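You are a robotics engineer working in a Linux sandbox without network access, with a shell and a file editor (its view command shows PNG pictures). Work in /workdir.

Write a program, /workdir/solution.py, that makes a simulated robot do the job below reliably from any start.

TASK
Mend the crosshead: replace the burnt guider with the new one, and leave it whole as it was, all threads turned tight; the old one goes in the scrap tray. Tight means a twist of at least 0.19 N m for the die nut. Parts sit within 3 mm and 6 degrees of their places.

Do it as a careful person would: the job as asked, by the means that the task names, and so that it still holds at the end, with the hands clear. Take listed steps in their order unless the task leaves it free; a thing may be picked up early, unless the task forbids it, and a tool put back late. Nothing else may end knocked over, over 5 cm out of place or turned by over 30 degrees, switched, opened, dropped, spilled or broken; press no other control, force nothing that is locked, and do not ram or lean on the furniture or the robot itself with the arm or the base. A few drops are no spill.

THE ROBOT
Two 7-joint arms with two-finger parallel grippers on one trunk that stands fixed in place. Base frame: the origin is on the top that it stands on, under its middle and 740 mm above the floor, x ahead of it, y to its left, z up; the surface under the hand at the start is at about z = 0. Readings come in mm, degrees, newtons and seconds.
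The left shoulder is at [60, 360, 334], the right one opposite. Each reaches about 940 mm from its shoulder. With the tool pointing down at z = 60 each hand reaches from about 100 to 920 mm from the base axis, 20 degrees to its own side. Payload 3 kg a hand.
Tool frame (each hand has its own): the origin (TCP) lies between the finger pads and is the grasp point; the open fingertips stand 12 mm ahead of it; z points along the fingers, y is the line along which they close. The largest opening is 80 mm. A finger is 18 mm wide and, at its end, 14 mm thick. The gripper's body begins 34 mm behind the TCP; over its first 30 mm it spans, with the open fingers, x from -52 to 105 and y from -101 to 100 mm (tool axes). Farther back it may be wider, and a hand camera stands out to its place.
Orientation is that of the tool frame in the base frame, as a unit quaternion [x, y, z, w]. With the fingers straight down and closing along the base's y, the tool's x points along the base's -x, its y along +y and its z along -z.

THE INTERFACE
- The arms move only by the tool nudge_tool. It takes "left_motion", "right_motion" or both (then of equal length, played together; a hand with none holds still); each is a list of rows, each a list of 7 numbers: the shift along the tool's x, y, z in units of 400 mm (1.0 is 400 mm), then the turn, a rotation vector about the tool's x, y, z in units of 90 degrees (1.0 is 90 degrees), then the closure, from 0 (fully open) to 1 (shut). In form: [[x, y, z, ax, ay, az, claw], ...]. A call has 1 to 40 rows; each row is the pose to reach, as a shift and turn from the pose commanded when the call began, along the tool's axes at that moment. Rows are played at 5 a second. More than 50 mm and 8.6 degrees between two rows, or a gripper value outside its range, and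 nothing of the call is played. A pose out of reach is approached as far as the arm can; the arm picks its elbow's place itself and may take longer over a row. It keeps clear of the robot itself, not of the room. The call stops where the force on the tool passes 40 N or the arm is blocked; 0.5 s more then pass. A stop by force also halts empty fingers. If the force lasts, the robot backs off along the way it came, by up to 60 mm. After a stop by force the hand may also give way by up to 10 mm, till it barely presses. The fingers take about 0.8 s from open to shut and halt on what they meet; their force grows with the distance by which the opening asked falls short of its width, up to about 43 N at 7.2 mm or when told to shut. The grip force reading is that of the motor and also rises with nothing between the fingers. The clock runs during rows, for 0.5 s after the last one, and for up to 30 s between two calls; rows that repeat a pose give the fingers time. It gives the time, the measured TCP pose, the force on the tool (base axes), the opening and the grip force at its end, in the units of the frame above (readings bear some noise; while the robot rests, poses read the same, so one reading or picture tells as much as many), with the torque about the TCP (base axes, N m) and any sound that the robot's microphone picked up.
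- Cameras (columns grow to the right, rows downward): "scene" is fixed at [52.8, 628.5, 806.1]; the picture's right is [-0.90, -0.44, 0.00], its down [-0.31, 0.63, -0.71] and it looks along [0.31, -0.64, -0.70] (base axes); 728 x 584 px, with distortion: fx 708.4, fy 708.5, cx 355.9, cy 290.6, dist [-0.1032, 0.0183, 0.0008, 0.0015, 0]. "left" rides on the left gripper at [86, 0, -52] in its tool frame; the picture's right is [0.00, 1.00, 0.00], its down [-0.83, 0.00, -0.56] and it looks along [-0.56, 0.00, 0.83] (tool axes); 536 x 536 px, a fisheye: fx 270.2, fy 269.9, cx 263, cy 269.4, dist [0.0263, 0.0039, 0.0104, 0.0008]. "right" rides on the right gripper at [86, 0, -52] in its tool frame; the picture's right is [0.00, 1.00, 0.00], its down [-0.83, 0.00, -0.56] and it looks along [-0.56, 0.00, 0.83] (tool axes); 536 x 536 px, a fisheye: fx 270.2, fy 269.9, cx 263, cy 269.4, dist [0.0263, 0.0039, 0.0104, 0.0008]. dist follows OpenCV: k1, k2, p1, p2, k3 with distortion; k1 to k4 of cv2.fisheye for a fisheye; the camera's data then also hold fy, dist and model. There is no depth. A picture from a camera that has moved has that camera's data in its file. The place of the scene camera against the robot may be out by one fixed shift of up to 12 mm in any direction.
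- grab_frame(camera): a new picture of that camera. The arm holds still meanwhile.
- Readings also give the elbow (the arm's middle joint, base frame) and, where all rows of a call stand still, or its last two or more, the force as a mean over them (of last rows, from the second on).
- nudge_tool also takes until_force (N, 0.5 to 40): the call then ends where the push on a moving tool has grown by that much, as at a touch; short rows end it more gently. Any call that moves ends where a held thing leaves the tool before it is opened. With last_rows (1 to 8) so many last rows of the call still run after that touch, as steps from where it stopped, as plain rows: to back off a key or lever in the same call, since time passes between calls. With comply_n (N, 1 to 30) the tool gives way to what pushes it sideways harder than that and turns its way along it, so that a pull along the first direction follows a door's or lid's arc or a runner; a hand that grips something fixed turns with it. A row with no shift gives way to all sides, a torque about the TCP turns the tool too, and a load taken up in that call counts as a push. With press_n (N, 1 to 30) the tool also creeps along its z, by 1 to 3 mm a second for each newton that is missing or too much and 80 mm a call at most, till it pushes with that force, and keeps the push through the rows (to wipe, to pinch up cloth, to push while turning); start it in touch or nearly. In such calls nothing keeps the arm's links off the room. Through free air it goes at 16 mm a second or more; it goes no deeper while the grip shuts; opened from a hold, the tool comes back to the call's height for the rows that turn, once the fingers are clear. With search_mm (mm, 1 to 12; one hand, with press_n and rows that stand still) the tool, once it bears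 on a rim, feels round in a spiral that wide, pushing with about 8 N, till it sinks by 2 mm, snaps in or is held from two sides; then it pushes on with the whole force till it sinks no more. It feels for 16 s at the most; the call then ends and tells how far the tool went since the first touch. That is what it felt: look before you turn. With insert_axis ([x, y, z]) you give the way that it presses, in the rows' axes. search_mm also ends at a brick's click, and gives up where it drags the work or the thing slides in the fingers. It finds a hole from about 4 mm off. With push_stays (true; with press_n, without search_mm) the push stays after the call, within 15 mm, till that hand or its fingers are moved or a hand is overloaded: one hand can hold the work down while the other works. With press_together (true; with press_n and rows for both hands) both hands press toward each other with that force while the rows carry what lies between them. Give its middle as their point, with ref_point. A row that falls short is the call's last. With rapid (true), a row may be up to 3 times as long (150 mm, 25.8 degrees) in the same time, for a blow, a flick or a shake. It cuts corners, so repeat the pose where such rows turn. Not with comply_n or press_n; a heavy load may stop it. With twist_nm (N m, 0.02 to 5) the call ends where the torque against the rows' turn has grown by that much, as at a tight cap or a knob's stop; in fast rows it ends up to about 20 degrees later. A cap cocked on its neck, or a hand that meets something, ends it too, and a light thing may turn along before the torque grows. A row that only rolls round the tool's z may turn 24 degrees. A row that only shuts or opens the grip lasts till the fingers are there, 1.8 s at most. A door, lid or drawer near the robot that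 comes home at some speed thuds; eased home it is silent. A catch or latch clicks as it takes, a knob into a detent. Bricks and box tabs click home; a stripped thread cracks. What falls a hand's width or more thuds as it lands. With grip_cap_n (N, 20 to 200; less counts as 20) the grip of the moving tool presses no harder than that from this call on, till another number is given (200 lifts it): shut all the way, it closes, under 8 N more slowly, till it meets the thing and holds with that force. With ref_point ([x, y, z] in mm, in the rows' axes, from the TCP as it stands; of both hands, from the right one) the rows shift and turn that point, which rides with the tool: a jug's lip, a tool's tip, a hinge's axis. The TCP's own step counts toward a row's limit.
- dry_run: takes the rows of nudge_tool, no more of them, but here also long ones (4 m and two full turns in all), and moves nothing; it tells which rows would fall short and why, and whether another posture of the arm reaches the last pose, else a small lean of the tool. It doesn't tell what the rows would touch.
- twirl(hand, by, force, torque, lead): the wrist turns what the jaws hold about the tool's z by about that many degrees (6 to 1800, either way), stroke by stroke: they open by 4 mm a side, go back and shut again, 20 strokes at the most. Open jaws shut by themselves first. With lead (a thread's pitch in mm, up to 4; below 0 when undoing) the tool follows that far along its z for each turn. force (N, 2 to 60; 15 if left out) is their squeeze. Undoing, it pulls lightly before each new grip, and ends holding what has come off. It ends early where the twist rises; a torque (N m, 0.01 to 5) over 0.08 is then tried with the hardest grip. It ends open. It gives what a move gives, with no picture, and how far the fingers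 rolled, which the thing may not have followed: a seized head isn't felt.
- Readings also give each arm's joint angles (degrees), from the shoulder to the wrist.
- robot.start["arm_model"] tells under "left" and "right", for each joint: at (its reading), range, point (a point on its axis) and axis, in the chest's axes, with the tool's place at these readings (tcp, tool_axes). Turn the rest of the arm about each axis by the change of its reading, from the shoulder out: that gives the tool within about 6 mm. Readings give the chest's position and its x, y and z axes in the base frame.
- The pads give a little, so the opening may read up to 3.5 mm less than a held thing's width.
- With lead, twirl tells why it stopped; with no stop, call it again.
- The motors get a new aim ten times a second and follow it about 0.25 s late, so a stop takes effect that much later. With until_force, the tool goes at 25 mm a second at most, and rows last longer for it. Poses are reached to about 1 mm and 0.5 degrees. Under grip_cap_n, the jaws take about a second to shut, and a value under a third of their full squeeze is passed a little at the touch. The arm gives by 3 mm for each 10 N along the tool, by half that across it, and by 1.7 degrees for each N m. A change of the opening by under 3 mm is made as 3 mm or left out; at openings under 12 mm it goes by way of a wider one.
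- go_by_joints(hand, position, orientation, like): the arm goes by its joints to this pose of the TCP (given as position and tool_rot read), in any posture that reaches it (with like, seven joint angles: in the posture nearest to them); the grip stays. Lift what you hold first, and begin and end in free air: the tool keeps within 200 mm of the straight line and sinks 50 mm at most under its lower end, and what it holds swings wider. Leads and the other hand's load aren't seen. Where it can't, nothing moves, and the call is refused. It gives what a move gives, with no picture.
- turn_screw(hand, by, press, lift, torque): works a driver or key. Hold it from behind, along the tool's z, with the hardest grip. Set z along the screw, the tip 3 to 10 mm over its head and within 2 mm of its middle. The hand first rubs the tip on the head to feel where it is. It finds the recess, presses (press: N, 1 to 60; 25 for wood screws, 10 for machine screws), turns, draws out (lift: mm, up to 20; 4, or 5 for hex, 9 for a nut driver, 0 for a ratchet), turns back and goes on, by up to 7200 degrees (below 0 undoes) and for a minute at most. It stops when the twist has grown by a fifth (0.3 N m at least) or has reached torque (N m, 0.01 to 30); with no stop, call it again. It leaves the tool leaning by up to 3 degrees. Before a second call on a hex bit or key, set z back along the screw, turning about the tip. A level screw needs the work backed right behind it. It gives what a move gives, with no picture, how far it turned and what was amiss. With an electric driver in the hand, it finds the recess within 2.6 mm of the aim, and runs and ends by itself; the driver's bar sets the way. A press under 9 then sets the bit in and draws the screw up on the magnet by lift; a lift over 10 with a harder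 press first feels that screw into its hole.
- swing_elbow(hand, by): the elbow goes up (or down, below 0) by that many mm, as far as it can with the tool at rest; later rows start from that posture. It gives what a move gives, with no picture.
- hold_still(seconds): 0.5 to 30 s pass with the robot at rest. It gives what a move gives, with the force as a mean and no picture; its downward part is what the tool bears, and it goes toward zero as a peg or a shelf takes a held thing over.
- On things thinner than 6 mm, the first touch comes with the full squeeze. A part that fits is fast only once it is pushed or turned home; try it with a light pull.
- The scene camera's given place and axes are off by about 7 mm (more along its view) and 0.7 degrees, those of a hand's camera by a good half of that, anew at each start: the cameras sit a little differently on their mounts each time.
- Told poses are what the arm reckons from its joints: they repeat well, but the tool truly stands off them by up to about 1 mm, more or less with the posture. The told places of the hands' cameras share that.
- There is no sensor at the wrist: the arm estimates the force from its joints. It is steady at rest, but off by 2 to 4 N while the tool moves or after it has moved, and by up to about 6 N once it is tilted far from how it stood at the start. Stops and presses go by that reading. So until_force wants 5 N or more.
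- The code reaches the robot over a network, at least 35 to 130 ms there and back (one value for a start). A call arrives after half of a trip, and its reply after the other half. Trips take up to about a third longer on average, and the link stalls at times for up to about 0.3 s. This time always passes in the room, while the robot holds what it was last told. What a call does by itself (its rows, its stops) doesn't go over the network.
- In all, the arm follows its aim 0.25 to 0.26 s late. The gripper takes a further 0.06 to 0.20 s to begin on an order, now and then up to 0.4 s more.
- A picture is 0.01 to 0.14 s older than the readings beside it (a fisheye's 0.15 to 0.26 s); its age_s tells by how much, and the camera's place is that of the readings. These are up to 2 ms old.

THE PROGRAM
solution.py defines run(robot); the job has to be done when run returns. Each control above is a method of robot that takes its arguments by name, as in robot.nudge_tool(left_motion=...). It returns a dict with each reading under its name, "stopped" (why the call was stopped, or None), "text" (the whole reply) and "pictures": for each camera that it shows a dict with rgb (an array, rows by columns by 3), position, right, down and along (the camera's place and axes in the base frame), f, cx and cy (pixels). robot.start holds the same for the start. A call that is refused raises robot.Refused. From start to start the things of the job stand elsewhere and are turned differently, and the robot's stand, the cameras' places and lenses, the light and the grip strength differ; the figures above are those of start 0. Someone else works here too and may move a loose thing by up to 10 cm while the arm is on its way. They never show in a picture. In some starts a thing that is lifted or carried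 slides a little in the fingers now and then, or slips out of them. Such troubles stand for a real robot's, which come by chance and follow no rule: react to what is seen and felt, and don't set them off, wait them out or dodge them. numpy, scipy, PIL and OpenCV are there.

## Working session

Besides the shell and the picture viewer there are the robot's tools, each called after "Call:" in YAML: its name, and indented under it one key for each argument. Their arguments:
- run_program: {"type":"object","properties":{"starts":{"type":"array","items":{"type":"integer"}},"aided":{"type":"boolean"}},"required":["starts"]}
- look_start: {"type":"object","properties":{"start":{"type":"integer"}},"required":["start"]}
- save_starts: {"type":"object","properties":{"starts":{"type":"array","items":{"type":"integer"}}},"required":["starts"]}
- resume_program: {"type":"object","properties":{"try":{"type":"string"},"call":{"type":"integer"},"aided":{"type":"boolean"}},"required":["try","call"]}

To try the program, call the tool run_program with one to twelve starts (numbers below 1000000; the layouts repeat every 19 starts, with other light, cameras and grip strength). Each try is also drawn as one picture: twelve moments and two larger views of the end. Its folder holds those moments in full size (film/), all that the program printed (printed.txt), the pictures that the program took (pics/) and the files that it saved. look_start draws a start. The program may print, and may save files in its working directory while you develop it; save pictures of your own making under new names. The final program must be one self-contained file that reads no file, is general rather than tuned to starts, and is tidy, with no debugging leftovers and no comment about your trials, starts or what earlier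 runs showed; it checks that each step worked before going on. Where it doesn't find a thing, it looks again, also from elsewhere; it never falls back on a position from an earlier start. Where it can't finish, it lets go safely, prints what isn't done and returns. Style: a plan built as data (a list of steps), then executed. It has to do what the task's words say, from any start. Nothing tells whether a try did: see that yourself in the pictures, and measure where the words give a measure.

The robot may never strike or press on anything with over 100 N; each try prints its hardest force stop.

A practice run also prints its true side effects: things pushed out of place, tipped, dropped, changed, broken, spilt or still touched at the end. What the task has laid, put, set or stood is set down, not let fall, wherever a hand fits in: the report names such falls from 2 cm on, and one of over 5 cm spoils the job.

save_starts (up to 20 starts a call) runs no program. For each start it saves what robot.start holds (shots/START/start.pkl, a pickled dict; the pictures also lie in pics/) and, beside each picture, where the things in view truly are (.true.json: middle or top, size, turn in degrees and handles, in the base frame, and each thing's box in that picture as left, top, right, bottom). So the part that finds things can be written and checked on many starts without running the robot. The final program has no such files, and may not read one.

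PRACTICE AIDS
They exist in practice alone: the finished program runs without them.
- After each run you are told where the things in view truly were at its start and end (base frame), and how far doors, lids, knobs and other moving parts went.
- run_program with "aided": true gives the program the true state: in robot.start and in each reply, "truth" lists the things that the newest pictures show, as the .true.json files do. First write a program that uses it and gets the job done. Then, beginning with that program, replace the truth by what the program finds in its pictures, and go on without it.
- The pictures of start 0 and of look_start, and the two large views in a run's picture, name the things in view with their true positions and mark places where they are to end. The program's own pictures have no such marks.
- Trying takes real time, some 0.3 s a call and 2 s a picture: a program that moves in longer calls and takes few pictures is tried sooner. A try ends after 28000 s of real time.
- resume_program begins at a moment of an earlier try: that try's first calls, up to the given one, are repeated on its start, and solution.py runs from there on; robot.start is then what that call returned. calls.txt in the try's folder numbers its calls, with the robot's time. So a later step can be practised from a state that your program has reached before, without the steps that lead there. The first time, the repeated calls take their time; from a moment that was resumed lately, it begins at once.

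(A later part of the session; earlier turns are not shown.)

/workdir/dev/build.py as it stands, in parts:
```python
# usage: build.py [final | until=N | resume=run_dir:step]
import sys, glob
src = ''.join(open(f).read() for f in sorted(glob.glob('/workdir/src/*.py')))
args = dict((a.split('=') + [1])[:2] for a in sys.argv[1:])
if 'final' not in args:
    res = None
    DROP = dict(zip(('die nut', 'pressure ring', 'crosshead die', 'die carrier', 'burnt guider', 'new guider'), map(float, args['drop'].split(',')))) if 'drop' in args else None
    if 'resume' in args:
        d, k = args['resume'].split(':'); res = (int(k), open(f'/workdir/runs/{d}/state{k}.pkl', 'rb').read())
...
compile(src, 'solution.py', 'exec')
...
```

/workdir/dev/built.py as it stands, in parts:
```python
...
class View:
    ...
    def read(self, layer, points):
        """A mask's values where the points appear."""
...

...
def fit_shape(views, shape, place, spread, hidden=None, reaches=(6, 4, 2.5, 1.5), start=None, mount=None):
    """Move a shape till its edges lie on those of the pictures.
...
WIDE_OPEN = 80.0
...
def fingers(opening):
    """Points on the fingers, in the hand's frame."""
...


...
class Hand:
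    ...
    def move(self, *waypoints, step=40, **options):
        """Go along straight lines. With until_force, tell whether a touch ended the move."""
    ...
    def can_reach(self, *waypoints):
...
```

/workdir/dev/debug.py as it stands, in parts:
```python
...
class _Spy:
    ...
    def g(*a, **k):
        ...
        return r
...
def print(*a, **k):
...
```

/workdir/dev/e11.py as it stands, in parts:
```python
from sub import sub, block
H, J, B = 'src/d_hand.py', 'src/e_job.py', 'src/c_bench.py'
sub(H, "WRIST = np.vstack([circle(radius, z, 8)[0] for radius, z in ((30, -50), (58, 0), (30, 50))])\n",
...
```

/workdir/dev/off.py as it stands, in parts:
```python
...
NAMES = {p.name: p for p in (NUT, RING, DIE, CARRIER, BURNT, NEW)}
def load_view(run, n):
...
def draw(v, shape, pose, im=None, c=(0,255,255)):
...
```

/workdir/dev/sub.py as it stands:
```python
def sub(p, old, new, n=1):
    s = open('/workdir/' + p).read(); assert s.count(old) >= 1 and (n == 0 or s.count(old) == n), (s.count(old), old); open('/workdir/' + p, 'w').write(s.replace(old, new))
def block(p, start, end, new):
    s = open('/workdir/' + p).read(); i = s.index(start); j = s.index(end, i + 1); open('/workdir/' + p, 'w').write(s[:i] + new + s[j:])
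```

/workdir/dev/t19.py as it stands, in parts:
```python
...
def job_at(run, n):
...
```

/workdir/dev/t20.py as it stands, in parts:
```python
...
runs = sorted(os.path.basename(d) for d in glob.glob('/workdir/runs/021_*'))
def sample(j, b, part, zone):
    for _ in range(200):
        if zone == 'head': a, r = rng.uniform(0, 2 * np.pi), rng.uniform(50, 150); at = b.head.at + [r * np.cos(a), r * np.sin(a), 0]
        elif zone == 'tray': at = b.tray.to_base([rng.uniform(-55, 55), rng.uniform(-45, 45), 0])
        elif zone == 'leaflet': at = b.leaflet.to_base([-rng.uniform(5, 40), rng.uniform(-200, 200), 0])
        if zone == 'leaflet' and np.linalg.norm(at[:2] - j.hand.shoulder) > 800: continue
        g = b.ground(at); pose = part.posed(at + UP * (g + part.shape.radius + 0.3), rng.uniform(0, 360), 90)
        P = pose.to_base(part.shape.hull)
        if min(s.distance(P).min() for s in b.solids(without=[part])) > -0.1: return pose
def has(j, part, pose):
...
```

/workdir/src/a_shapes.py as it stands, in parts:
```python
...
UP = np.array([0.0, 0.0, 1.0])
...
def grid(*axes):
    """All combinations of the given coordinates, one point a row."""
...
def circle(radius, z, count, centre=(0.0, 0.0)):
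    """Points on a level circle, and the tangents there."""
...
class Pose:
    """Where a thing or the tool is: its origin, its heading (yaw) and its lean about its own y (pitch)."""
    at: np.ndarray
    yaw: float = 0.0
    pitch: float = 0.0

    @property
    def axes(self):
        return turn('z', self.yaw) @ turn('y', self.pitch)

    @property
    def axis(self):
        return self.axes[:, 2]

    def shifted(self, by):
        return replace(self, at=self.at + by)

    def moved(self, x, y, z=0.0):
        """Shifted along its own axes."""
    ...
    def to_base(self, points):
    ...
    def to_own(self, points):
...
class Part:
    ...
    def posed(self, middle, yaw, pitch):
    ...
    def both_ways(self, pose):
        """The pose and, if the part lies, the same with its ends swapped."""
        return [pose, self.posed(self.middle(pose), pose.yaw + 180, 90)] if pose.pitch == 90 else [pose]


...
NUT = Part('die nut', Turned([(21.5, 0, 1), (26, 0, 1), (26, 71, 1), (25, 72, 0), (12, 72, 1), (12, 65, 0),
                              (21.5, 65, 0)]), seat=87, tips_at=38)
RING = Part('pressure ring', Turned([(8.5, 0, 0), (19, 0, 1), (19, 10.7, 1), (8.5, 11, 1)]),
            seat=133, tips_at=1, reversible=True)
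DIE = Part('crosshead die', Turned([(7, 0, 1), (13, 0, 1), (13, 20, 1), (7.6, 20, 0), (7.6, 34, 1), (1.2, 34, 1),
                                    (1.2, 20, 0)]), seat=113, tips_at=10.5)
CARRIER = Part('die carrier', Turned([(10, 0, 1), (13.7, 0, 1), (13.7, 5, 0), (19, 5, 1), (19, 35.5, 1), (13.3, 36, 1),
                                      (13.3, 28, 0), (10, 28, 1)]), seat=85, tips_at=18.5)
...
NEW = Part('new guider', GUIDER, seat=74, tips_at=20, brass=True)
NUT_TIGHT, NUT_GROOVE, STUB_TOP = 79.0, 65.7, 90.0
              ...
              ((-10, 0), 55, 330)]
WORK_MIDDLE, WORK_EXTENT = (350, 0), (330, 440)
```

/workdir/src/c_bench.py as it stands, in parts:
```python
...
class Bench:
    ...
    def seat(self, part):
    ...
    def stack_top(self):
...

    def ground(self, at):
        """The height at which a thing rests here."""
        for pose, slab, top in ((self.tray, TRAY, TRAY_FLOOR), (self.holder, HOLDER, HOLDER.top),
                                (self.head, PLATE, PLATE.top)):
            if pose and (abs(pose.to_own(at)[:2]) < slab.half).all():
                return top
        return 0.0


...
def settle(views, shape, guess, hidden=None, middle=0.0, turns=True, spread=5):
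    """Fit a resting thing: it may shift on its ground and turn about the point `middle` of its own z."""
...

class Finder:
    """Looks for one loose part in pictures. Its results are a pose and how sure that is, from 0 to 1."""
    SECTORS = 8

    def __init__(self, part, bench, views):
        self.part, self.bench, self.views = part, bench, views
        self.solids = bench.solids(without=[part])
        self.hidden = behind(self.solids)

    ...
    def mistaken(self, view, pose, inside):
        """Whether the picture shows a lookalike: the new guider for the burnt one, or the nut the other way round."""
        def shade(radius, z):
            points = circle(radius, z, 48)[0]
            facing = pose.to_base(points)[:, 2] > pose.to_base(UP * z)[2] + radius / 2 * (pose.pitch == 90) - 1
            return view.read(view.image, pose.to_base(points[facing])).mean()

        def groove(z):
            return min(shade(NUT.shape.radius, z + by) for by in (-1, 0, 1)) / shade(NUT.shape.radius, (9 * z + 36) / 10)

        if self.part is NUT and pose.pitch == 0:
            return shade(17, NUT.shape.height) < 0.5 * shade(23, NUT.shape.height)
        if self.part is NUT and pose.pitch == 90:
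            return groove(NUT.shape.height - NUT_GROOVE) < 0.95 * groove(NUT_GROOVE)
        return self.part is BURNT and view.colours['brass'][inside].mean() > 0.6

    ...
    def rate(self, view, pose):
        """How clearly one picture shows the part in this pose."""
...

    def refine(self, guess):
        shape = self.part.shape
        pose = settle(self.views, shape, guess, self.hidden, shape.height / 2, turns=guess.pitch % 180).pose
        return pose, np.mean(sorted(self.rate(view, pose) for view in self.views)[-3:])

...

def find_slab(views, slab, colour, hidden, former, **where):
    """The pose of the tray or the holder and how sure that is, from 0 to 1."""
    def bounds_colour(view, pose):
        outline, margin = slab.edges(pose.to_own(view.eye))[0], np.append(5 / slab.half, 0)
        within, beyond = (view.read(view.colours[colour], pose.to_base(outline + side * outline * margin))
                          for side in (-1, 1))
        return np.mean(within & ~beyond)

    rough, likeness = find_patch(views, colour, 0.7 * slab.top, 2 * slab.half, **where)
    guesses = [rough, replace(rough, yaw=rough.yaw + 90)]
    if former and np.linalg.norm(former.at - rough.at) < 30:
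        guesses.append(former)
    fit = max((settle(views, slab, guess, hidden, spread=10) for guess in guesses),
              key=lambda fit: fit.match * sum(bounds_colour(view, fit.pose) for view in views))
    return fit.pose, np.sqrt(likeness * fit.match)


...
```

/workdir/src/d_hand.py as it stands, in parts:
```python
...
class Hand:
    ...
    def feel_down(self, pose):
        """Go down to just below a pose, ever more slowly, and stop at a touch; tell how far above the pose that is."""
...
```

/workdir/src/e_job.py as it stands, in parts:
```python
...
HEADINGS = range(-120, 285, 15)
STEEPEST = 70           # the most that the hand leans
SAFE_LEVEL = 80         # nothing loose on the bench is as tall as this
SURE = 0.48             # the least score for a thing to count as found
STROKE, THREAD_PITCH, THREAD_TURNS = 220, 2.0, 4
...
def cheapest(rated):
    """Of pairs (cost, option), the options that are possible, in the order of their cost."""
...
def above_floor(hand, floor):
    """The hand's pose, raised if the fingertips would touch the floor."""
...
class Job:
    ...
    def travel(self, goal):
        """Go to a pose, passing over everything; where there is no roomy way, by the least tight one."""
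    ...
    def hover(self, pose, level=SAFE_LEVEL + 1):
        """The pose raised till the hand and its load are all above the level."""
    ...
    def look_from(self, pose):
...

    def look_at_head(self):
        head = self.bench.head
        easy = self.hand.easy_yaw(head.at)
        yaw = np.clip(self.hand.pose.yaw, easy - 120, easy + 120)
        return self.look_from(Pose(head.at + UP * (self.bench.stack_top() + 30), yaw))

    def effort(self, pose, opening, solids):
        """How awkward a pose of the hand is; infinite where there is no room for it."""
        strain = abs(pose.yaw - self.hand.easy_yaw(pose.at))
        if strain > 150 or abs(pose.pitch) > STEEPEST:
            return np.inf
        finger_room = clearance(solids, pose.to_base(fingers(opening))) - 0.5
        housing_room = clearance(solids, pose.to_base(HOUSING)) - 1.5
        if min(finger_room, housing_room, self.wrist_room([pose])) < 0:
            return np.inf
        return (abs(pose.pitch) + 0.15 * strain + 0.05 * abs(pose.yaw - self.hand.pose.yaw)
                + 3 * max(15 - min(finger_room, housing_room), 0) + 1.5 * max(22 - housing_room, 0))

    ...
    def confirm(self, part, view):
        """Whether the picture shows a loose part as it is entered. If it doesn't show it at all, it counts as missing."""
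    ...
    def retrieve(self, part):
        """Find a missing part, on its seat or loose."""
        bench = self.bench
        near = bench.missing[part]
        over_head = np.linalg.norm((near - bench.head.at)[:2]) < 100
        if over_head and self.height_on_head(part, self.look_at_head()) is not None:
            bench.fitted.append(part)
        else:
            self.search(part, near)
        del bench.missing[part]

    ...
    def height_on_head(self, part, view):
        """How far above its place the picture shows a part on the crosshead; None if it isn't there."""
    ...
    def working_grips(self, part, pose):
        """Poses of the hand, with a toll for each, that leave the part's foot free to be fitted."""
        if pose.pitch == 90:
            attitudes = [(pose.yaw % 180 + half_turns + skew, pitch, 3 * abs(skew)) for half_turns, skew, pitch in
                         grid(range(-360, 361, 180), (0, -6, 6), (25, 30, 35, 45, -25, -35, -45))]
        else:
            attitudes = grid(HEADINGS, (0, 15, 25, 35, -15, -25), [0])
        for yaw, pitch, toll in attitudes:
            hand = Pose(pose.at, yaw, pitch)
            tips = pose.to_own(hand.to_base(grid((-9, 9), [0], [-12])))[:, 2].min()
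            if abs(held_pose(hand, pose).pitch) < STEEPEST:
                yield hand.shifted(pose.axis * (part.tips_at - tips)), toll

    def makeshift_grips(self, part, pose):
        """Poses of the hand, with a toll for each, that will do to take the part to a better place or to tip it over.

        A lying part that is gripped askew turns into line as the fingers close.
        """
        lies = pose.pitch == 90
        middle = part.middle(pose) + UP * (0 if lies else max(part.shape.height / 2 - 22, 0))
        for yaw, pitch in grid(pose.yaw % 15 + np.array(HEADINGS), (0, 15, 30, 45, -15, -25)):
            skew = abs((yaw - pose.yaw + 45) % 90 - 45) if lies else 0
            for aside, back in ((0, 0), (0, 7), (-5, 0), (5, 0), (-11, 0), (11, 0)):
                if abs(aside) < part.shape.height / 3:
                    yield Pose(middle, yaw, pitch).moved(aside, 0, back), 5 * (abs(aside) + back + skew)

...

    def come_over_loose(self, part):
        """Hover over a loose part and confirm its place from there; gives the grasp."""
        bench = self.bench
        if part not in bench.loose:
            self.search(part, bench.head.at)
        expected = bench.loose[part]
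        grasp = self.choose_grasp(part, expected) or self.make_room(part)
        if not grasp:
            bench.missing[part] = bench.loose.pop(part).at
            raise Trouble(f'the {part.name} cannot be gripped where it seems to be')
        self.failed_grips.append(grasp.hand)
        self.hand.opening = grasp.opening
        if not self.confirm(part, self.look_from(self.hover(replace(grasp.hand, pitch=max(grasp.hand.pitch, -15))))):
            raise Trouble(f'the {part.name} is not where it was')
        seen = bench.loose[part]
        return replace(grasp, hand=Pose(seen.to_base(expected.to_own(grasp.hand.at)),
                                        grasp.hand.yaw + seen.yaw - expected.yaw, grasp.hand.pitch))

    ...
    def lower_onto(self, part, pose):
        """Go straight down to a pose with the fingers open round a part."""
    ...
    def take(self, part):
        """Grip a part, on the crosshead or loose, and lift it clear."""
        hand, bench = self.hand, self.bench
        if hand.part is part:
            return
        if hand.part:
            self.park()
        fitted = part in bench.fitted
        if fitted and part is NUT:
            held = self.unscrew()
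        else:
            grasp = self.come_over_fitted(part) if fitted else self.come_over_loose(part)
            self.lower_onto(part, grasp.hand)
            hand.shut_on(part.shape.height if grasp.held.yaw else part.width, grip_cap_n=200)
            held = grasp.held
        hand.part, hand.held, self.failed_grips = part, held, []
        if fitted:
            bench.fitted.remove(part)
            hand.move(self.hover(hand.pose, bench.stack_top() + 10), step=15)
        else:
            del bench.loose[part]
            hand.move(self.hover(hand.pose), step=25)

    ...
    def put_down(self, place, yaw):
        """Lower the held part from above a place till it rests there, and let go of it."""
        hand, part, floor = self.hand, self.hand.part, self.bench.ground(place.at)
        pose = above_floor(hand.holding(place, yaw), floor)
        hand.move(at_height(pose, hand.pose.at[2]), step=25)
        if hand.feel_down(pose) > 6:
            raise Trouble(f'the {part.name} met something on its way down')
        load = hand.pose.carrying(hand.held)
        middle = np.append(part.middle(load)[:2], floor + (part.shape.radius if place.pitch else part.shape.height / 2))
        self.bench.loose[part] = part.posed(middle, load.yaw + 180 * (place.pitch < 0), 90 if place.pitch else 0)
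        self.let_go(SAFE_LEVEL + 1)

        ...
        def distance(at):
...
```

```bash
cd /workdir/dev; cat > e12.py <<'EOF'
from sub import sub, block
A, H, J, B = 'src/a_shapes.py', 'src/d_hand.py', 'src/e_job.py', 'src/c_bench.py'
sub(A, '''    def shifted(self, by):''', '''    @property
    def lies(self):
        return bool(abs(self.axis[2]) < 0.7)

    def shifted(self, by):''')
sub(A, "        return [pose, self.posed(self.middle(pose), pose.yaw + 180, 90)] if pose.pitch == 90 else [pose]",
       "        return [pose, self.posed(self.middle(pose), pose.yaw + 180, 180 - pose.pitch)] if pose.lies else [pose]")
sub(B, '''            points = circle(radius, z, 48)[0]
            facing = pose.to_base(points)[:, 2] > pose.to_base(UP * z)[2] + radius / 2 * (pose.pitch == 90) - 1
            return view.read(view.image, pose.to_base(points[facing])).mean()
''', '''            points = pose.to_base(circle(radius, z, 48)[0])
            upper = points[:, 2] > points[:, 2].mean() + radius / 2
            return view.read(view.image, points[upper] if pose.lies else points).mean()
''')
sub(B, '''        if self.part is NUT and pose.pitch == 0:
            return shade(17, NUT.shape.height) < 0.5 * shade(23, NUT.shape.height)
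        if self.part is NUT and pose.pitch == 90:
            return groove(NUT.shape.height - NUT_GROOVE) < 0.95 * groove(NUT_GROOVE)
''', '''        if self.part is NUT and pose.lies:
            return groove(NUT.shape.height - NUT_GROOVE) < 0.95 * groove(NUT_GROOVE)
        if self.part is NUT and pose.axis[2] > 0:
            return shade(17, NUT.shape.height) < 0.5 * shade(23, NUT.shape.height)
''')
block(B, "    def refine(self, guess):", "def find_slab(", '''    def rated(self, pose):
        return pose, np.mean(sorted(self.rate(view, pose) for view in self.views)[-3:])

    def refine(self, guess):
        shape = self.part.shape
        return self.rated(settle(self.views, shape, guess, self.hidden, shape.height / 2, guess.pitch % 180).pose)

    def propped(self, guess):
        """Like refine, for a part that leans on something, at any height and slant."""
        def place(values):
            return part.posed(part.middle(guess) + values[:3], guess.yaw + values[3], guess.pitch + values[4])

        part = self.part
        pose = fit_shape(self.views, part.shape, place, (5, 5, 6, 10 if guess.lies else 40, 12), self.hidden,
                         (12, 10, 8, 6, 4, 3, 2, 1.5)).pose
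        hull = pose.to_base(part.shape.hull)
        on_bench = hull[:, 2].min() > -2 and min(solid.distance(hull).min() for solid in self.solids) < 12
        sunk = self.bench.over_head(pose.at) and part.middle(pose)[2] < part.middle(self.bench.seat(part))[2] - 2
        return self.rated(pose) if on_bench and not sunk else (pose, 0.0)

    def near(self, guess):
        """The part about where it is expected, unless it clearly lies the other way round."""
        found, *swapped = map(self.refine, self.part.both_ways(guess))
        return next((other for other in swapped if other[1] > found[1] + 0.06), found)

    def anywhere(self):
        """The part at rest on the bench, unless it clearly leans on something there or on the crosshead."""
        part = self.part
        rough = [pose for pose, _ in best_first(entry for view in self.views for entry in self.guesses(view))]
        lying = [way for pose in rough if pose.lies for way in part.both_ways(pose)]
        resting = best_first(map(self.refine, [pose for pose in rough if not pose.lies][:6] + lying[:20]))
        if resting and resting[0][1] > 0.72:
            return resting[0]
        slants = [(yaw, 15) for yaw in range(0, 360, 90)]
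        guesses = [part.posed(part.middle(pose) + UP * 4, yaw, pose.pitch + slant) for pose, _ in resting[:5]
                   for yaw, slant in ([(pose.yaw, -12), (pose.yaw, 12)] if pose.lies else slants)]
        guesses += [part.posed(part.middle(self.bench.seat(part)) + UP * rise, yaw, slant)
                    for rise in (3, 12) for yaw, slant in slants]
        propped = [(pose, score - 0.06) for pose, score in map(self.propped, guesses)]
        return best_first(resting + propped)[0]


''')
sub(B, "class Finder:", '''def best_first(rated):
    return sorted(rated, key=lambda entry: -entry[1])


class Finder:''')
sub(B, "    def ground(self, at):", '''    def over_head(self, at):
        return np.linalg.norm((at - self.head.at)[:2]) < 35

    def clear_level(self, at):
        """A height from which the hand can come down on a loose part here."""
        return self.stack_top() + 45 if self.over_head(at) else SAFE_LEVEL + 1

    def ground(self, at):''')
sub(J, "SAFE_LEVEL = 80         # nothing loose on the bench is as tall as this\n", "")
sub(A, "WORK_MIDDLE, WORK_EXTENT = (350, 0), (330, 440)\n", "WORK_MIDDLE, WORK_EXTENT = (350, 0), (330, 440)\nSAFE_LEVEL = 80         # nothing loose on the bench is as tall as this\n")
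sub(J, "        if pose.pitch == 90:\n", "        if pose.lies:\n")
sub(J, '''        lies = pose.pitch == 90
        middle = part.middle(pose) + UP * (0 if lies else max(part.shape.height / 2 - 22, 0))''', '''        middle = part.middle(pose) + UP * (0 if pose.lies else max(part.shape.height / 2 - 22, 0))''')
sub(J, "% 90 - 45) if lies else 0", "% 90 - 45) if pose.lies else 0")
sub(J, "        if strain > 150 or", "        if strain > 165 or")
sub(J, "+ 0.15 * strain + 0.05", "+ 0.15 * strain + 8 * max(strain - 150, 0) + 0.05")
sub(J, "hand.feel_down(pose) > 6:", "hand.feel_down(pose) > 10:")
EOF
python e12.py; cat > t28.py <<'EOF'
from off import *
# usage: run:part:n1,n2,..
for a in sys.argv[1:]:
    run, name, ns = a.split(':'); part = [p for k, p in NAMES.items() if name in k][0]
    L = [load_view(run, int(n)) for n in ns.split(',')]; views = [l[0] for l in L]; b, T = L[-1][1:]
    b.loose.pop(part, None)
    t0 = time.time(); pose, s = Finder(part, b, views).anywhere()
    print(run, part.name, part.middle(pose), round(pose.yaw), round(pose.pitch), round(s, 2), 'truth', T[part.name]['centre'], T[part.name]['yaw'], T[part.name]['tilt'], f'{time.time() - t0:.0f}s')
    cv2.imwrite('/tmp/m.png', np.vstack([np.hstack([draw(v, part.shape, pose) for v in views[i:i + 2]]) for i in (0, 2)]))
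EOF
for r in 036_start191 036_start192 036_start201; do echo $r; grep -B1000 -m60 "anywhere" ../runs/$r/log.txt | grep "picture\|anywhere" | grep -B1 anywhere | grep -o "picture [0-9]*\|anywhere [a-z]* [a-z]*" | tr '\n' ' ' | cut -c1-420; echo; done
```

```text
036_start191
picture 5 anywhere new guider picture 30 anywhere crosshead die picture 31 anywhere crosshead die picture 32 anywhere crosshead die picture 33 anywhere crosshead die picture 34 anywhere crosshead die picture 35 anywhere crosshead die picture 36 anywhere crosshead die 

036_start192
picture 5 anywhere new guider picture 23 anywhere new guider picture 28 anywhere new guider picture 33 anywhere new guider picture 38 anywhere new guider picture 43 anywhere new guider picture 47 anywhere new guider picture 51 anywhere new guider picture 55 anywhere new guider picture 59 anywhere new guider picture 63 anywhere new guider picture 68 anywhere new guider 

036_start201
picture 5 anywhere new guider picture 11 anywhere die nut picture 19 anywhere crosshead die picture 51 anywhere pressure ring picture 59 anywhere die nut picture 64 anywhere die nut picture 69 anywhere die nut picture 74 anywhere die nut picture 79 anywhere die nut picture 84 anywhere die nut picture 89 anywhere die nut picture 94 anywhere die nut picture 98 anywhere die nut picture 102 anywhere die nut picture 106 a
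```

```bash
cd /workdir/dev; python t28.py 036_start192:new:20,21,22,23 036_start201:nut:56,57,58,59 036_start201:nut:8,9,10,11 "036_start201:crosshead:16,17,18,19" 036_start191:crosshead:27,28,29,30
```

```text
036_start192 new guider [201.22 240.25   9.  ] 457 90 0.59 truth [201.0, 245.0, 11.0] -165.0 110 16s
036_start201 die nut [225.3   83.95  26.  ] 10 90 0.54 truth [223.0, 83.0, 33.0] -104.0 103 23s
036_start201 die nut [225.66  80.86  26.  ] 364 90 0.53 truth [223.0, 83.0, 33.0] -104.0 103 23s
036_start201 crosshead die [459.29  96.3   17.  ] 0 0 0.68 truth [460.0, 96.0, 17.0] -97.0 0 21s
036_start191 crosshead die [205.3  151.88 132.54] 79 13 0.64 truth [206.0, 153.0, 132.0] -89.0 14 19s
```

View /tmp/m.png

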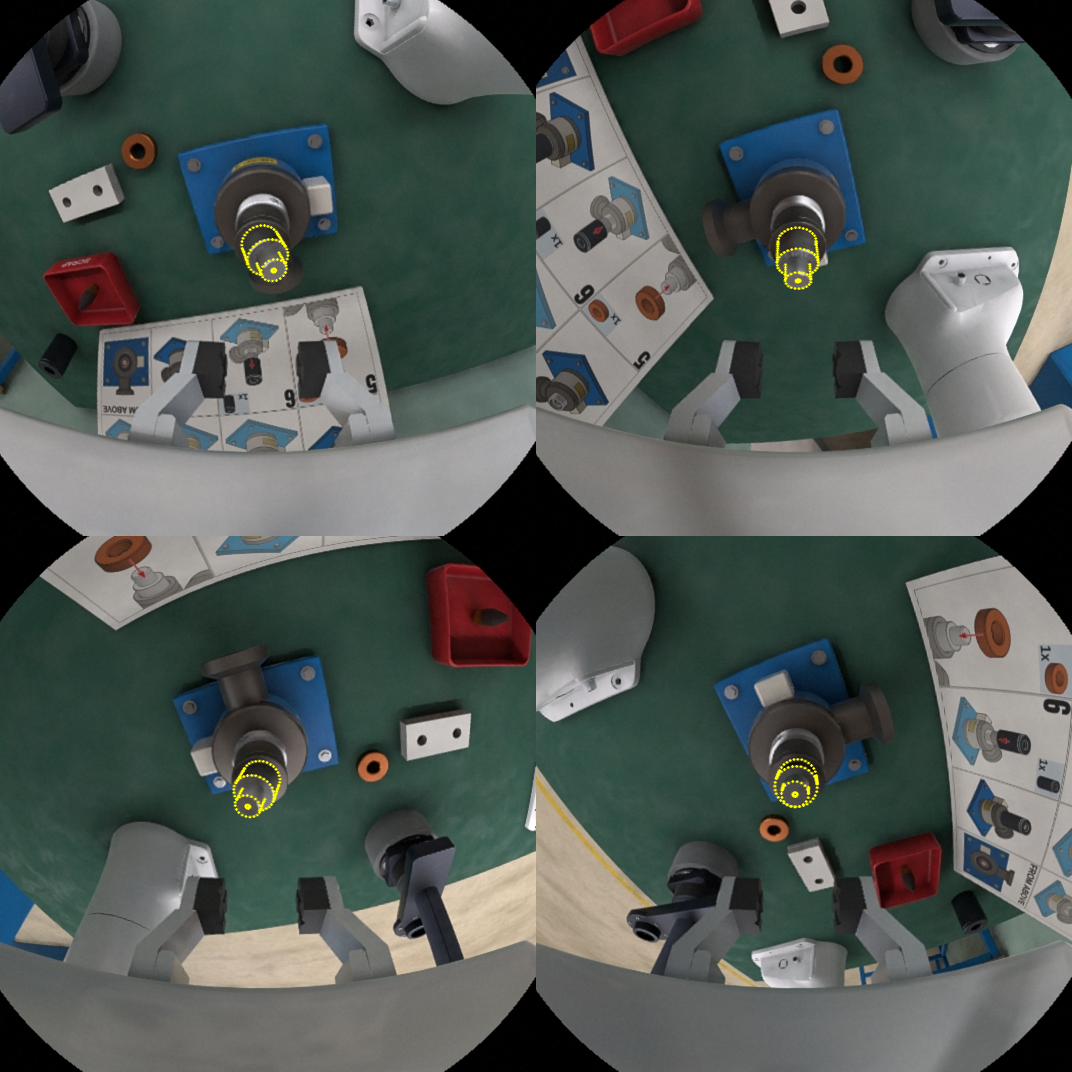

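```bash
cd /workdir/dev; cat > t29.py <<'EOF'
from off import *
_p = Finder.propped
def p(self, g):
    pose, s = _p(self, g)
    if not self.bench.over_head(g.at): print('  ', self.part.middle(g).round(), round(g.yaw), round(g.pitch), '->', self.part.middle(pose).round(1), round(pose.yaw), round(pose.pitch), round(s, 2), [round(self.rate(v, pose), 2) for v in self.views], round(pose.to_base(self.part.shape.hull)[:, 2].min(), 1))
    return pose, s
Finder.propped = p
exec(open('t28.py').read().replace('from off import *', ''))
EOF
python t29.py 036_start192:new:20,21,22,23 036_start201:nut:56,57,58,59
```

```text
   [201. 240.  13.] 457 78 -> [201.4 240.3   9. ] 457 85 0.58 [0.65, np.float64(0.46), np.float64(0.56), 0.54] -1.2
   [201. 240.  13.] 457 102 -> [201.3 240.6   9.1] 456 87 0.58 [0.63, np.float64(0.51), np.float64(0.61), 0.51] -0.5
   [201. 240.  13.] 97 78 -> [201.5 240.4   8.6] 97 85 0.58 [0.65, np.float64(0.46), np.float64(0.57), 0.53] -1.5
   [201. 240.  13.] 97 102 -> [201.3 240.3   9.2] 97 88 0.57 [0.61, np.float64(0.52), np.float64(0.6), 0.52] -0.3
   [201. 240.  13.] 98 78 -> [201.5 240.3   9. ] 97 85 0.58 [0.63, np.float64(0.46), np.float64(0.57), 0.54] -1.2
   [201. 240.  13.] 98 102 -> [201.4 240.7   9.3] 96 85 0.59 [0.64, np.float64(0.51), np.float64(0.58), 0.54] -0.7
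   [201. 239.  13.] 99 78 -> [201.5 240.2   9.1] 97 85 0.59 [0.63, np.float64(0.47), np.float64(0.57), 0.56] -1.2
   [201. 239.  13.] 99 102 -> [201.4 240.5   9. ] 97 85 0.58 [0.64, np.float64(0.51), np.float64(0.57), 0.53] -1.1
   [202. 237.  13.] 89 78 -> [201.5 239.9   9.1] 97 85 0.6 [0.67, np.float64(0.46), np.float64(0.56), 0.56] -1.2
   [202. 237.  13.] 89 102 -> [201.4 240.1   9. ] 97 88 0.6 [0.66, np.float64(0.51), np.float64(0.61), 0.52] -0.5
036_start192 new guider [201.22 240.25   9.  ] 457 90 0.59 truth [201.0, 245.0, 11.0] -165.0 110 18s
   [225.  84.  30.] 10 78 -> [224.1  82.4  32.4] 7 77 0.0 [0.0, 0.0, 0.0, 0.0] -0.8
   [225.  84.  30.] 10 102 -> [224.1  82.4  32.4] 7 77 0.0 [0.0, 0.0, 0.0, 0.0] -0.8
   [225.  84.  30.] 370 78 -> [224.1  82.4  32.4] 367 77 0.0 [0.0, 0.0, 0.0, 0.0] -0.8
   [225.  84.  30.] 370 102 -> [224.1  82.4  32.4] 367 77 0.0 [0.0, 0.0, 0.0, 0.0] -0.8
   [225.  84.  30.] 10 78 -> [224.1  82.4  32.5] 7 77 0.0 [0.0, 0.0, 0.0, 0.0] -0.8
   [225.  84.  30.] 10 102 -> [224.   82.4  32.4] 7 77 0.0 [0.0, 0.0, 0.0, 0.0] -0.8
   [225.  84.  30.] 370 78 -> [224.1  82.4  32.5] 367 77 0.0 [0.0, 0.0, 0.0, 0.0] -0.8
   [225.  84.  30.] 370 102 -> [224.   82.4  32.4] 367 77 0.0 [0.0, 0.0, 0.0, 0.0] -0.9
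   [224.  81.  30.] 5 78 -> [224.1  82.4  32.4] 7 77 0.0 [0.0, 0.0, 0.0, 0.0] -0.9
   [224.  81.  30.] 5 102 -> [224.   82.4  32.5] 7 77 0.0 [0.0, 0.0, 0.0, 0.0] -0.8
036_start201 die nut [225.3   83.95  26.  ] 10 90 0.54 truth [223.0, 83.0, 33.0] -104.0 103 24s
```

View /tmp/m.png

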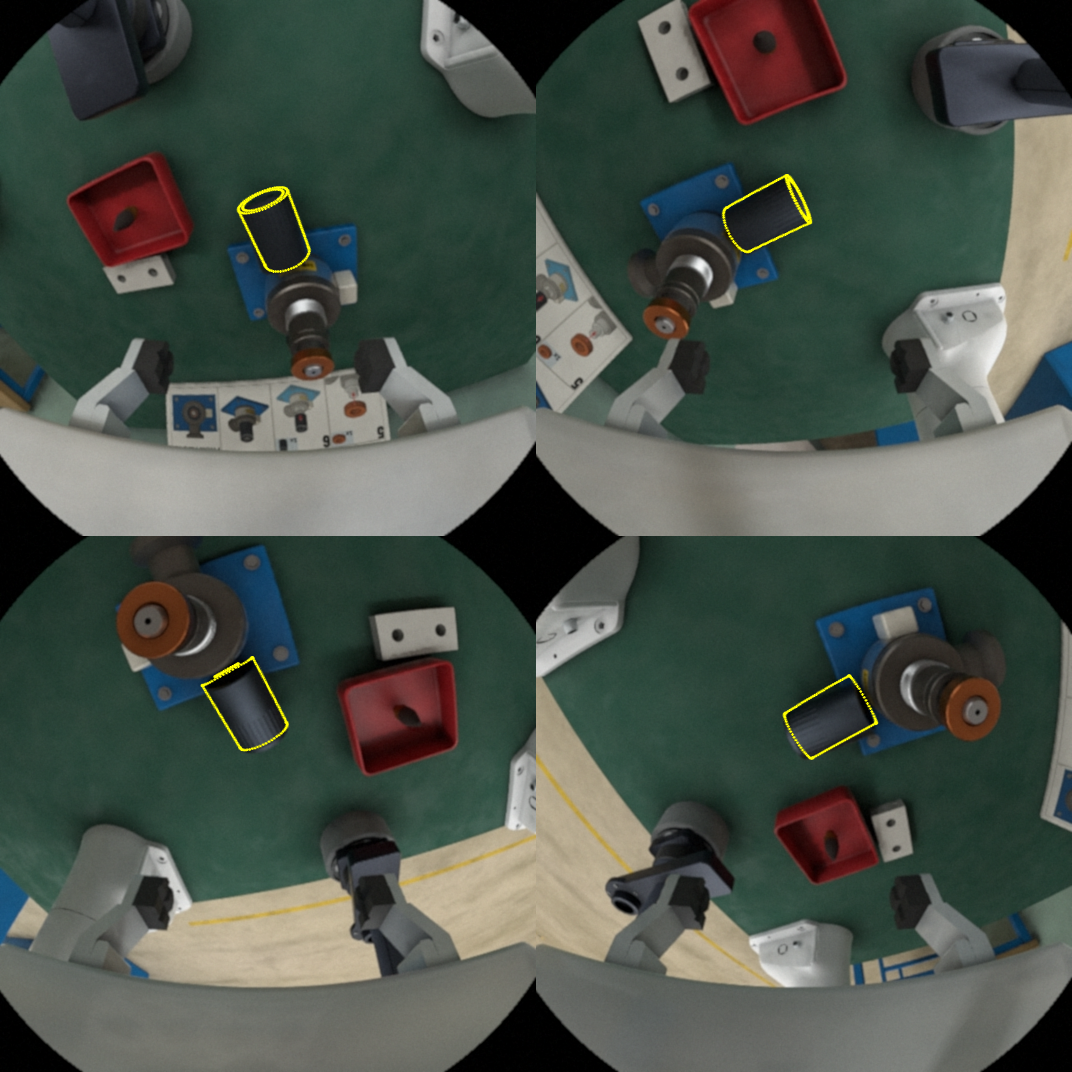

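```bash
cd /workdir/dev; cat > e13.py <<'EOF'
from sub import sub, block
B = 'src/c_bench.py'
block(B, "        slants = [(yaw, 15) for yaw", "        propped = [(pose, score - 0.06)", '''        places = []
        for pose, _ in resting:
            if not any(pose.lies == other.lies and np.linalg.norm(pose.at - other.at) < 8 for other in places):
                places += part.both_ways(pose)
        guesses = [guess for pose in places[:4] + [self.bench.seat(part)] for guess in self.slanted(pose)]
''')
sub(B, "    def near(self, guess):", '''    def slanted(self, pose):
        """First guesses for a part that is propped up about here."""
        middle = self.part.middle(pose)
        if pose.lies:
            return [self.part.posed(middle + UP * 3 + along * pose.axis, pose.yaw, 90 + slant)
                    for along, slant in grid((-4, 4), (-18, 18))]
        return [self.part.posed(middle + UP * rise, yaw, pose.pitch + 15)
                for rise, yaw in grid((3, 12), (0, 90, 180, 270))]

    def near(self, guess):''')
EOF
python e13.py; python t29.py 036_start192:new:20,21,22,23 036_start201:nut:56,57,58,59 | sed 's/np.float64//g' | awk 'NR<=9 || /036_/'
```

```text
   [202. 236.  12.] 457 72 -> [201.5 239.7   9.3] 457 85 0.6 [0.67, (0.48), (0.56), 0.56] -0.9
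   [202. 236.  12.] 457 108 -> [201.3 240.5   8.6] 457 88 0.58 [0.63, (0.49), (0.6), 0.5] -0.8
   [201. 244.  12.] 457 72 -> [201.5 240.3   9. ] 457 85 0.58 [0.64, (0.46), (0.59), 0.52] -1.1
   [201. 244.  12.] 457 108 -> [200.7 246.6   9.8] 462 113 0.0 [0.71, 0.79, 0.8, 0.78] -2.4
   [201. 244.  12.] 637 72 -> [201.7 240.7  11.5] 642 68 0.0 [0.67, 0.64, 0.66, 0.68] -3.2
   [201. 244.  12.] 637 108 -> [201.7 240.7  11.4] 641 69 0.0 [0.64, 0.65, 0.69, 0.66] -2.9
   [202. 236.  12.] 637 72 -> [201.7 240.7  11.4] 641 69 0.0 [0.67, 0.64, 0.67, 0.64] -3.1
   [202. 236.  12.] 637 108 -> [201.7 240.5  11.1] 642 70 0.0 [0.61, 0.64, 0.73, 0.67] -2.7
   [202. 236.  12.] 271 72 -> [201.7 240.6  11.5] 281 68 0.0 [0.66, 0.66, 0.69, 0.65] -3.1
036_start192 new guider [201.22 240.25   9.  ] 457 90 0.59 truth [201.0, 245.0, 11.0] -165.0 110 19s
036_start201 die nut [222.81  82.18  32.16] 187 102 0.6 truth [223.0, 83.0, 33.0] -104.0 103 33s
```

```bash
cd /workdir/dev; cat > e14.py <<'EOF'
from sub import sub, block
B, J = 'src/c_bench.py', 'src/e_job.py'
sub(B, "hull[:, 2].min() > -2 and", "hull[:, 2].min() > -4 and")
sub(J, '''    def look_at_head(self):
        head = self.bench.head''', '''    def look_at_head(self, higher=0):
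        head = self.bench.head''')
sub(J, "(self.bench.stack_top() + 30), yaw))", "(self.bench.stack_top() + 30 + higher), yaw))")
sub(J, '''        over_head = np.linalg.norm((near - bench.head.at)[:2]) < 100
        if over_head and self.height_on_head(part, self.look_at_head()) is not None:''', '''        self.hand.opening = WIDE_OPEN
        at_head = np.linalg.norm((near - bench.head.at)[:2]) < 100
        if at_head and self.height_on_head(part, self.look_at_head(part.shape.height)) is not None:''')
sub(J, '''        if not self.confirm(part, self.look_from(self.hover(replace(grasp.hand, pitch=max(grasp.hand.pitch, -15))))):''',
'''        over = self.hover(replace(grasp.hand, pitch=max(grasp.hand.pitch, -15)), bench.clear_level(expected.at))
        if not self.confirm(part, self.look_from(over)):''')
sub(J, '''            del bench.loose[part]
            hand.move(self.hover(hand.pose), step=25)''', '''            hand.move(self.hover(hand.pose, bench.clear_level(bench.loose.pop(part).at)), step=25)''')
EOF
python e14.py; time python t20.py 4
```

```text
new guider head working/makeshift/none [5, 12, 7]
new guider tray working/makeshift/none [4, 20, 0]
new guider leaflet working/makeshift/none [5, 15, 4]
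crosshead die head working/makeshift/none [4, 13, 7]
crosshead die tray working/makeshift/none [4, 17, 3]
crosshead die leaflet working/makeshift/none [4, 15, 5]
die carrier head working/makeshift/none [7, 15, 2]
die carrier tray working/makeshift/none [9, 15, 0]
die carrier leaflet working/makeshift/none [2, 19, 3]
pressure ring head working/makeshift/none [7, 12, 5]
pressure ring tray working/makeshift/none [4, 18, 2]
pressure ring leaflet working/makeshift/none [4, 16, 4]
die nut head working/makeshift/none [4, 15, 5]
die nut tray working/makeshift/none [7, 12, 5]
die nut leaflet working/makeshift/none [5, 14, 5]
real	1m24.570s
user	1m23.941s
sys	0m0.792s
```

```bash
cd /workdir/dev; cat > e15.py <<'EOF'
from sub import sub, block
J = 'src/e_job.py'
sub(J, "    def come_over_loose(self, part):", '''    def shoves(self, part, pose):
        """Ways to push a part toward the open with the fingers shut, as a first and a last pose, each with its cost."""
        middle, hull = part.middle(pose), pose.to_base(part.shape.hull)
        solids = [solid for solid in self.bench.solids(without=[part]) if solid.distance(middle) < 400]
        for way in circle(1, 0, 24)[0]:
            room = [min(solid.distance(hull + UP * 3 + way * far).min() for solid in solids) for far in (10, 25, SHOVE)]
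            for yaw, pitch in grid(HEADINGS, (0, 25, 45, -25)) if min(room) > 0 else ():
                hand = above_floor(Pose(middle + UP * 7, yaw, pitch), self.bench.ground(middle))
                hand = hand.shifted(way * ((hull @ way).min() - (hand.to_base(fingers(0)) @ way).max() - 3))
                poses = [hand.shifted(way * far) for far in (0, SHOVE / 2, SHOVE + 10)]
                if (effort := self.effort(hand, 0, solids)) < np.inf:
                    yield effort + sum(self.effort(later, 0, solids) for later in poses[1:]) - 10 * room[-1], poses[::2]

    def shove(self, part):
        """Push a part that cannot be gripped to where there is more room."""
        hand = self.hand
        for start, end in cheapest(self.shoves(part, self.bench.loose[part]))[:20]:
            if hand.can_reach(start.shifted(UP * 70), start, end):
                hand.opening = 0
                self.travel(self.hover(start))
                self.lower_onto(part, start)
                hand.move(end, step=4, until_force=10)
                return hand.move(self.hover(hand.pose))

    def come_over_loose(self, part):''')
sub(J, "SURE = 0.48 ", "SHOVE = 45              # how far a part is pushed to get at it\nSURE = 0.48 ")
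sub(J, '''        if not grasp:
            bench.missing[part] = bench.loose.pop(part).at''', '''        if not grasp:
            self.shove(part)
            bench.missing[part] = bench.loose.pop(part).at''')
EOF
python e15.py; cat > t30.py <<'EOF'
exec(open('t20.py').read().split('for part in (NEW')[0])
import time
for part in (NEW, DIE, CARRIER, RING, NUT):
    for zone in ('head', 'tray', 'leaflet'):
        res = [0, 0, 0]; tt = 0
        for run in runs[::2]:
            j, b, T = job_at(run, 8); b.loose = {}; b.fitted = [NEW]
            if not b.tray: continue
            for _ in range(int(sys.argv[1])):
                pose = sample(j, b, part, zone)
                if pose and has(j, part, pose) == 2:
                    t0 = time.time(); opts = cheapest(j.shoves(part, pose)); tt = max(tt, time.time() - t0)
                    if not opts: res[2] += 1; continue
                    s, e = opts[0]; d = e.at - s.at
                    p2 = pose.shifted(d / np.linalg.norm(d) * SHOVE); p2 = p2.shifted(UP * (b.ground(part.middle(p2)) - b.ground(part.middle(pose))))
                    res[int(has(j, part, p2) == 2)] += 1
        print(part.name, zone, 'helped/not helped/no shove', res, f'{tt:.0f}s', flush=True)
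EOF
time python t30.py 4
```

```text
new guider head helped/not helped/no shove [0, 0, 7] 2s
new guider tray helped/not helped/no shove [0, 0, 0] 0s
new guider leaflet helped/not helped/no shove [0, 0, 4] 0s
crosshead die head helped/not helped/no shove [0, 0, 7] 0s
crosshead die tray helped/not helped/no shove [0, 1, 2] 2s
crosshead die leaflet helped/not helped/no shove [0, 0, 5] 1s
die carrier head helped/not helped/no shove [0, 0, 2] 1s
die carrier tray helped/not helped/no shove [0, 0, 0] 0s
die carrier leaflet helped/not helped/no shove [0, 1, 2] 1s
pressure ring head helped/not helped/no shove [0, 0, 5] 1s
pressure ring tray helped/not helped/no shove [0, 0, 2] 1s
pressure ring leaflet helped/not helped/no shove [0, 0, 4] 1s
die nut head helped/not helped/no shove [0, 0, 5] 0s
die nut tray helped/not helped/no shove [1, 0, 4] 1s
die nut leaflet helped/not helped/no shove [0, 0, 5] 1s
real	1m47.018s
user	1m46.373s
sys	0m0.796s
```

```bash
cd /workdir/dev; cat > t31.py <<'EOF'
exec(open('t20.py').read().split('for part in (NEW')[0])
for part in (NEW, DIE):
    for zone in ('head', 'leaflet'):
        for run in runs[::2]:
            j, b, T = job_at(run, 8); b.loose = {}; b.fitted = [NEW]
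            if not b.tray: continue
            for _ in range(4):
                pose = sample(j, b, part, zone)
                if pose and has(j, part, pose) == 2:
                    S = b.solids(); P = pose.to_base(part.shape.hull); ref = b.head if zone == 'head' else b.leaflet
                    print(part.name, zone, ref.to_own(part.middle(pose)).round(), round((pose.yaw - ref.yaw) % 360), 'abs', part.middle(pose).round(), 'head', b.head.at[:2].round(), 'leaf', b.leaflet.to_own(part.middle(pose)).round(), [(i, round(s.distance(P).min())) for i, s in enumerate(S) if s.distance(P).min() < 25])
EOF
python t31.py
```

```text
new guider head [ 77. -25.   9.] 153 abs [383. 126.   9.] head [306. 151.] leaf [-53. -96.   9.] [(12, 0), (14, 14), (16, 0)]
new guider head [123.  22.   9.] 194 abs [429. 173.   9.] head [306. 151.] leaf [  1. -57.   9.] [(11, 0), (12, 11)]
new guider head [-19.  97.   9.] 353 abs [186. 246.   9.] head [204. 149.] leaf [-131.   40.    9.] [(13, 19), (16, 12), (18, 24)]
new guider head [119. -29.   9.] 195 abs [323. 120.   9.] head [204. 149.] leaf [ -33. -119.    9.] [(11, 9), (12, 8)]
new guider head [-11.  65.  21.] 349 abs [244. 265.  21.] head [255. 200.] leaf [-217.  -23.   21.] [(13, 0), (14, 14), (16, 0), (18, 2), (20, 23)]
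new guider head [21. 54. 21.] 308 abs [326. 155.  21.] head [305. 101.] leaf [-218.  117.   21.] [(12, 5), (13, 0), (14, 6), (16, 0), (20, 7)]
new guider head [ 73. -56.   9.] 212 abs [328.  -6.   9.] head [256.  51.] leaf [-152.  -94.    9.] [(12, 11), (16, 0), (19, 2)]
new guider leaflet [ -5. -95.   9.] 142 abs [429. 134.   9.] head [306. 151.] leaf [ -5. -95.   9.] [(11, 0), (12, 13)]
new guider leaflet [-17.  17.   9.] 55 abs [301. 255.   9.] head [204. 149.] leaf [-17.  17.   9.] [(11, 5)]
new guider leaflet [ -40. -103.    9.] 76 abs [312. 134.   9.] head [204. 149.] leaf [ -40. -103.    9.] [(12, 11)]
new guider leaflet [ -8. -97.   9.] 259 abs [342. 148.   9.] head [204. 149.] leaf [ -8. -97.   9.] [(11, 1)]
crosshead die head [ 65. -25.  13.] 356 abs [371. 126.  13.] head [306. 151.] leaf [-64. -93.  13.] [(12, 0), (14, 9), (16, 0), (19, 15)]
crosshead die head [99. 11. 13.] 350 abs [404. 162.  13.] head [306. 151.] leaf [-25. -64.  13.] [(11, 10), (12, 0), (16, 20)]
crosshead die head [93. 16. 13.] 134 abs [298. 165.  13.] head [204. 149.] leaf [-45. -69.  13.] [(12, 0), (16, 16)]
crosshead die head [-62.   9.  13.] 80 abs [193. 209.  13.] head [255. 200.] leaf [-248.  -92.   13.] [(14, 8), (16, 0)]
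crosshead die head [ 63. -19.  13.] 184 abs [367.  81.  13.] head [305. 101.] leaf [-171.   46.   13.] [(12, 0), (14, 5), (16, 0), (19, 24)]
crosshead die head [61.  9. 13.] 130 abs [317.  60.  13.] head [256.  51.] leaf [-169.  -30.   13.] [(12, 0), (14, 6), (16, 0)]
crosshead die head [-7. 79. 13.] 35 abs [247.  79.  13.] head [254.   0.] leaf [-241.  107.   13.] [(13, 0), (14, 18), (16, 0), (18, 17)]
crosshead die leaflet [-10. -46.  13.] 357 abs [416. 182.  13.] head [306. 151.] leaf [-10. -46.  13.] [(11, 0), (12, 5)]
crosshead die leaflet [  -8. -113.   13.] 139 abs [430. 116.  13.] head [306. 151.] leaf [  -8. -113.   13.] [(11, 0), (12, 19)]
crosshead die leaflet [-31. -65.  13.] 32 abs [310. 172.  13.] head [204. 149.] leaf [-31. -65.  13.] [(11, 16), (12, 0), (16, 25)]
crosshead die leaflet [-19. -64.  13.] 299 abs [322. 176.  13.] head [204. 149.] leaf [-19. -64.  13.] [(11, 9), (12, 9)]
```

```bash
cd /workdir/dev; sed -i 's/without=\[part\])) > -0.1: return pose/without=[part])) > 0.1: return pose/' t20.py; sed -i 's/grid(HEADINGS, (0, 25, 45, -25))/grid(HEADINGS, (0, 20, 35, 50, -15))/' ../src/e_job.py; sed -i 's/res = \[0, 0, 0\]; tt = 0/res = [0, 0, 0]; tt = 0; n = 0/; s/if pose and has/n += bool(pose)\n                if pose and has/; s/res, f/res, "of", n, f/' t30.py; time python t30.py 6
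```

```text
new guider head helped/not helped/no shove [0, 0, 2] of 36 1s
new guider tray helped/not helped/no shove [1, 0, 1] of 36 1s
new guider leaflet helped/not helped/no shove [0, 0, 6] of 36 2s
crosshead die head helped/not helped/no shove [0, 0, 3] of 36 2s
crosshead die tray helped/not helped/no shove [2, 0, 6] of 36 2s
crosshead die leaflet helped/not helped/no shove [0, 0, 3] of 36 1s
die carrier head helped/not helped/no shove [0, 0, 2] of 36 2s
die carrier tray helped/not helped/no shove [0, 0, 2] of 36 1s
die carrier leaflet helped/not helped/no shove [0, 0, 7] of 36 1s
pressure ring head helped/not helped/no shove [0, 0, 4] of 36 3s
pressure ring tray helped/not helped/no shove [3, 0, 3] of 36 2s
pressure ring leaflet helped/not helped/no shove [0, 0, 5] of 36 1s
die nut head helped/not helped/no shove [0, 0, 1] of 36 1s
die nut tray helped/not helped/no shove [1, 0, 0] of 36 0s
die nut leaflet helped/not helped/no shove [0, 0, 2] of 36 1s
real	2m40.387s
user	2m39.920s
sys	0m0.628s
```

```bash
cd /workdir/dev; python - <<'EOF'
from sub import sub, block
J = 'src/e_job.py'
block(J, "    def shoves(self, part, pose):", "    def come_over_loose(self, part):", "")
sub(J, "SHOVE = 45              # how far a part is pushed to get at it\n", "")
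sub(J, "            self.shove(part)\n", "")
EOF
cd ..; python dev/build.py drop=0.3,0.3,0.3,0.3,0.3,0.3 max=2 seed=2
```

```text
(no output)
```

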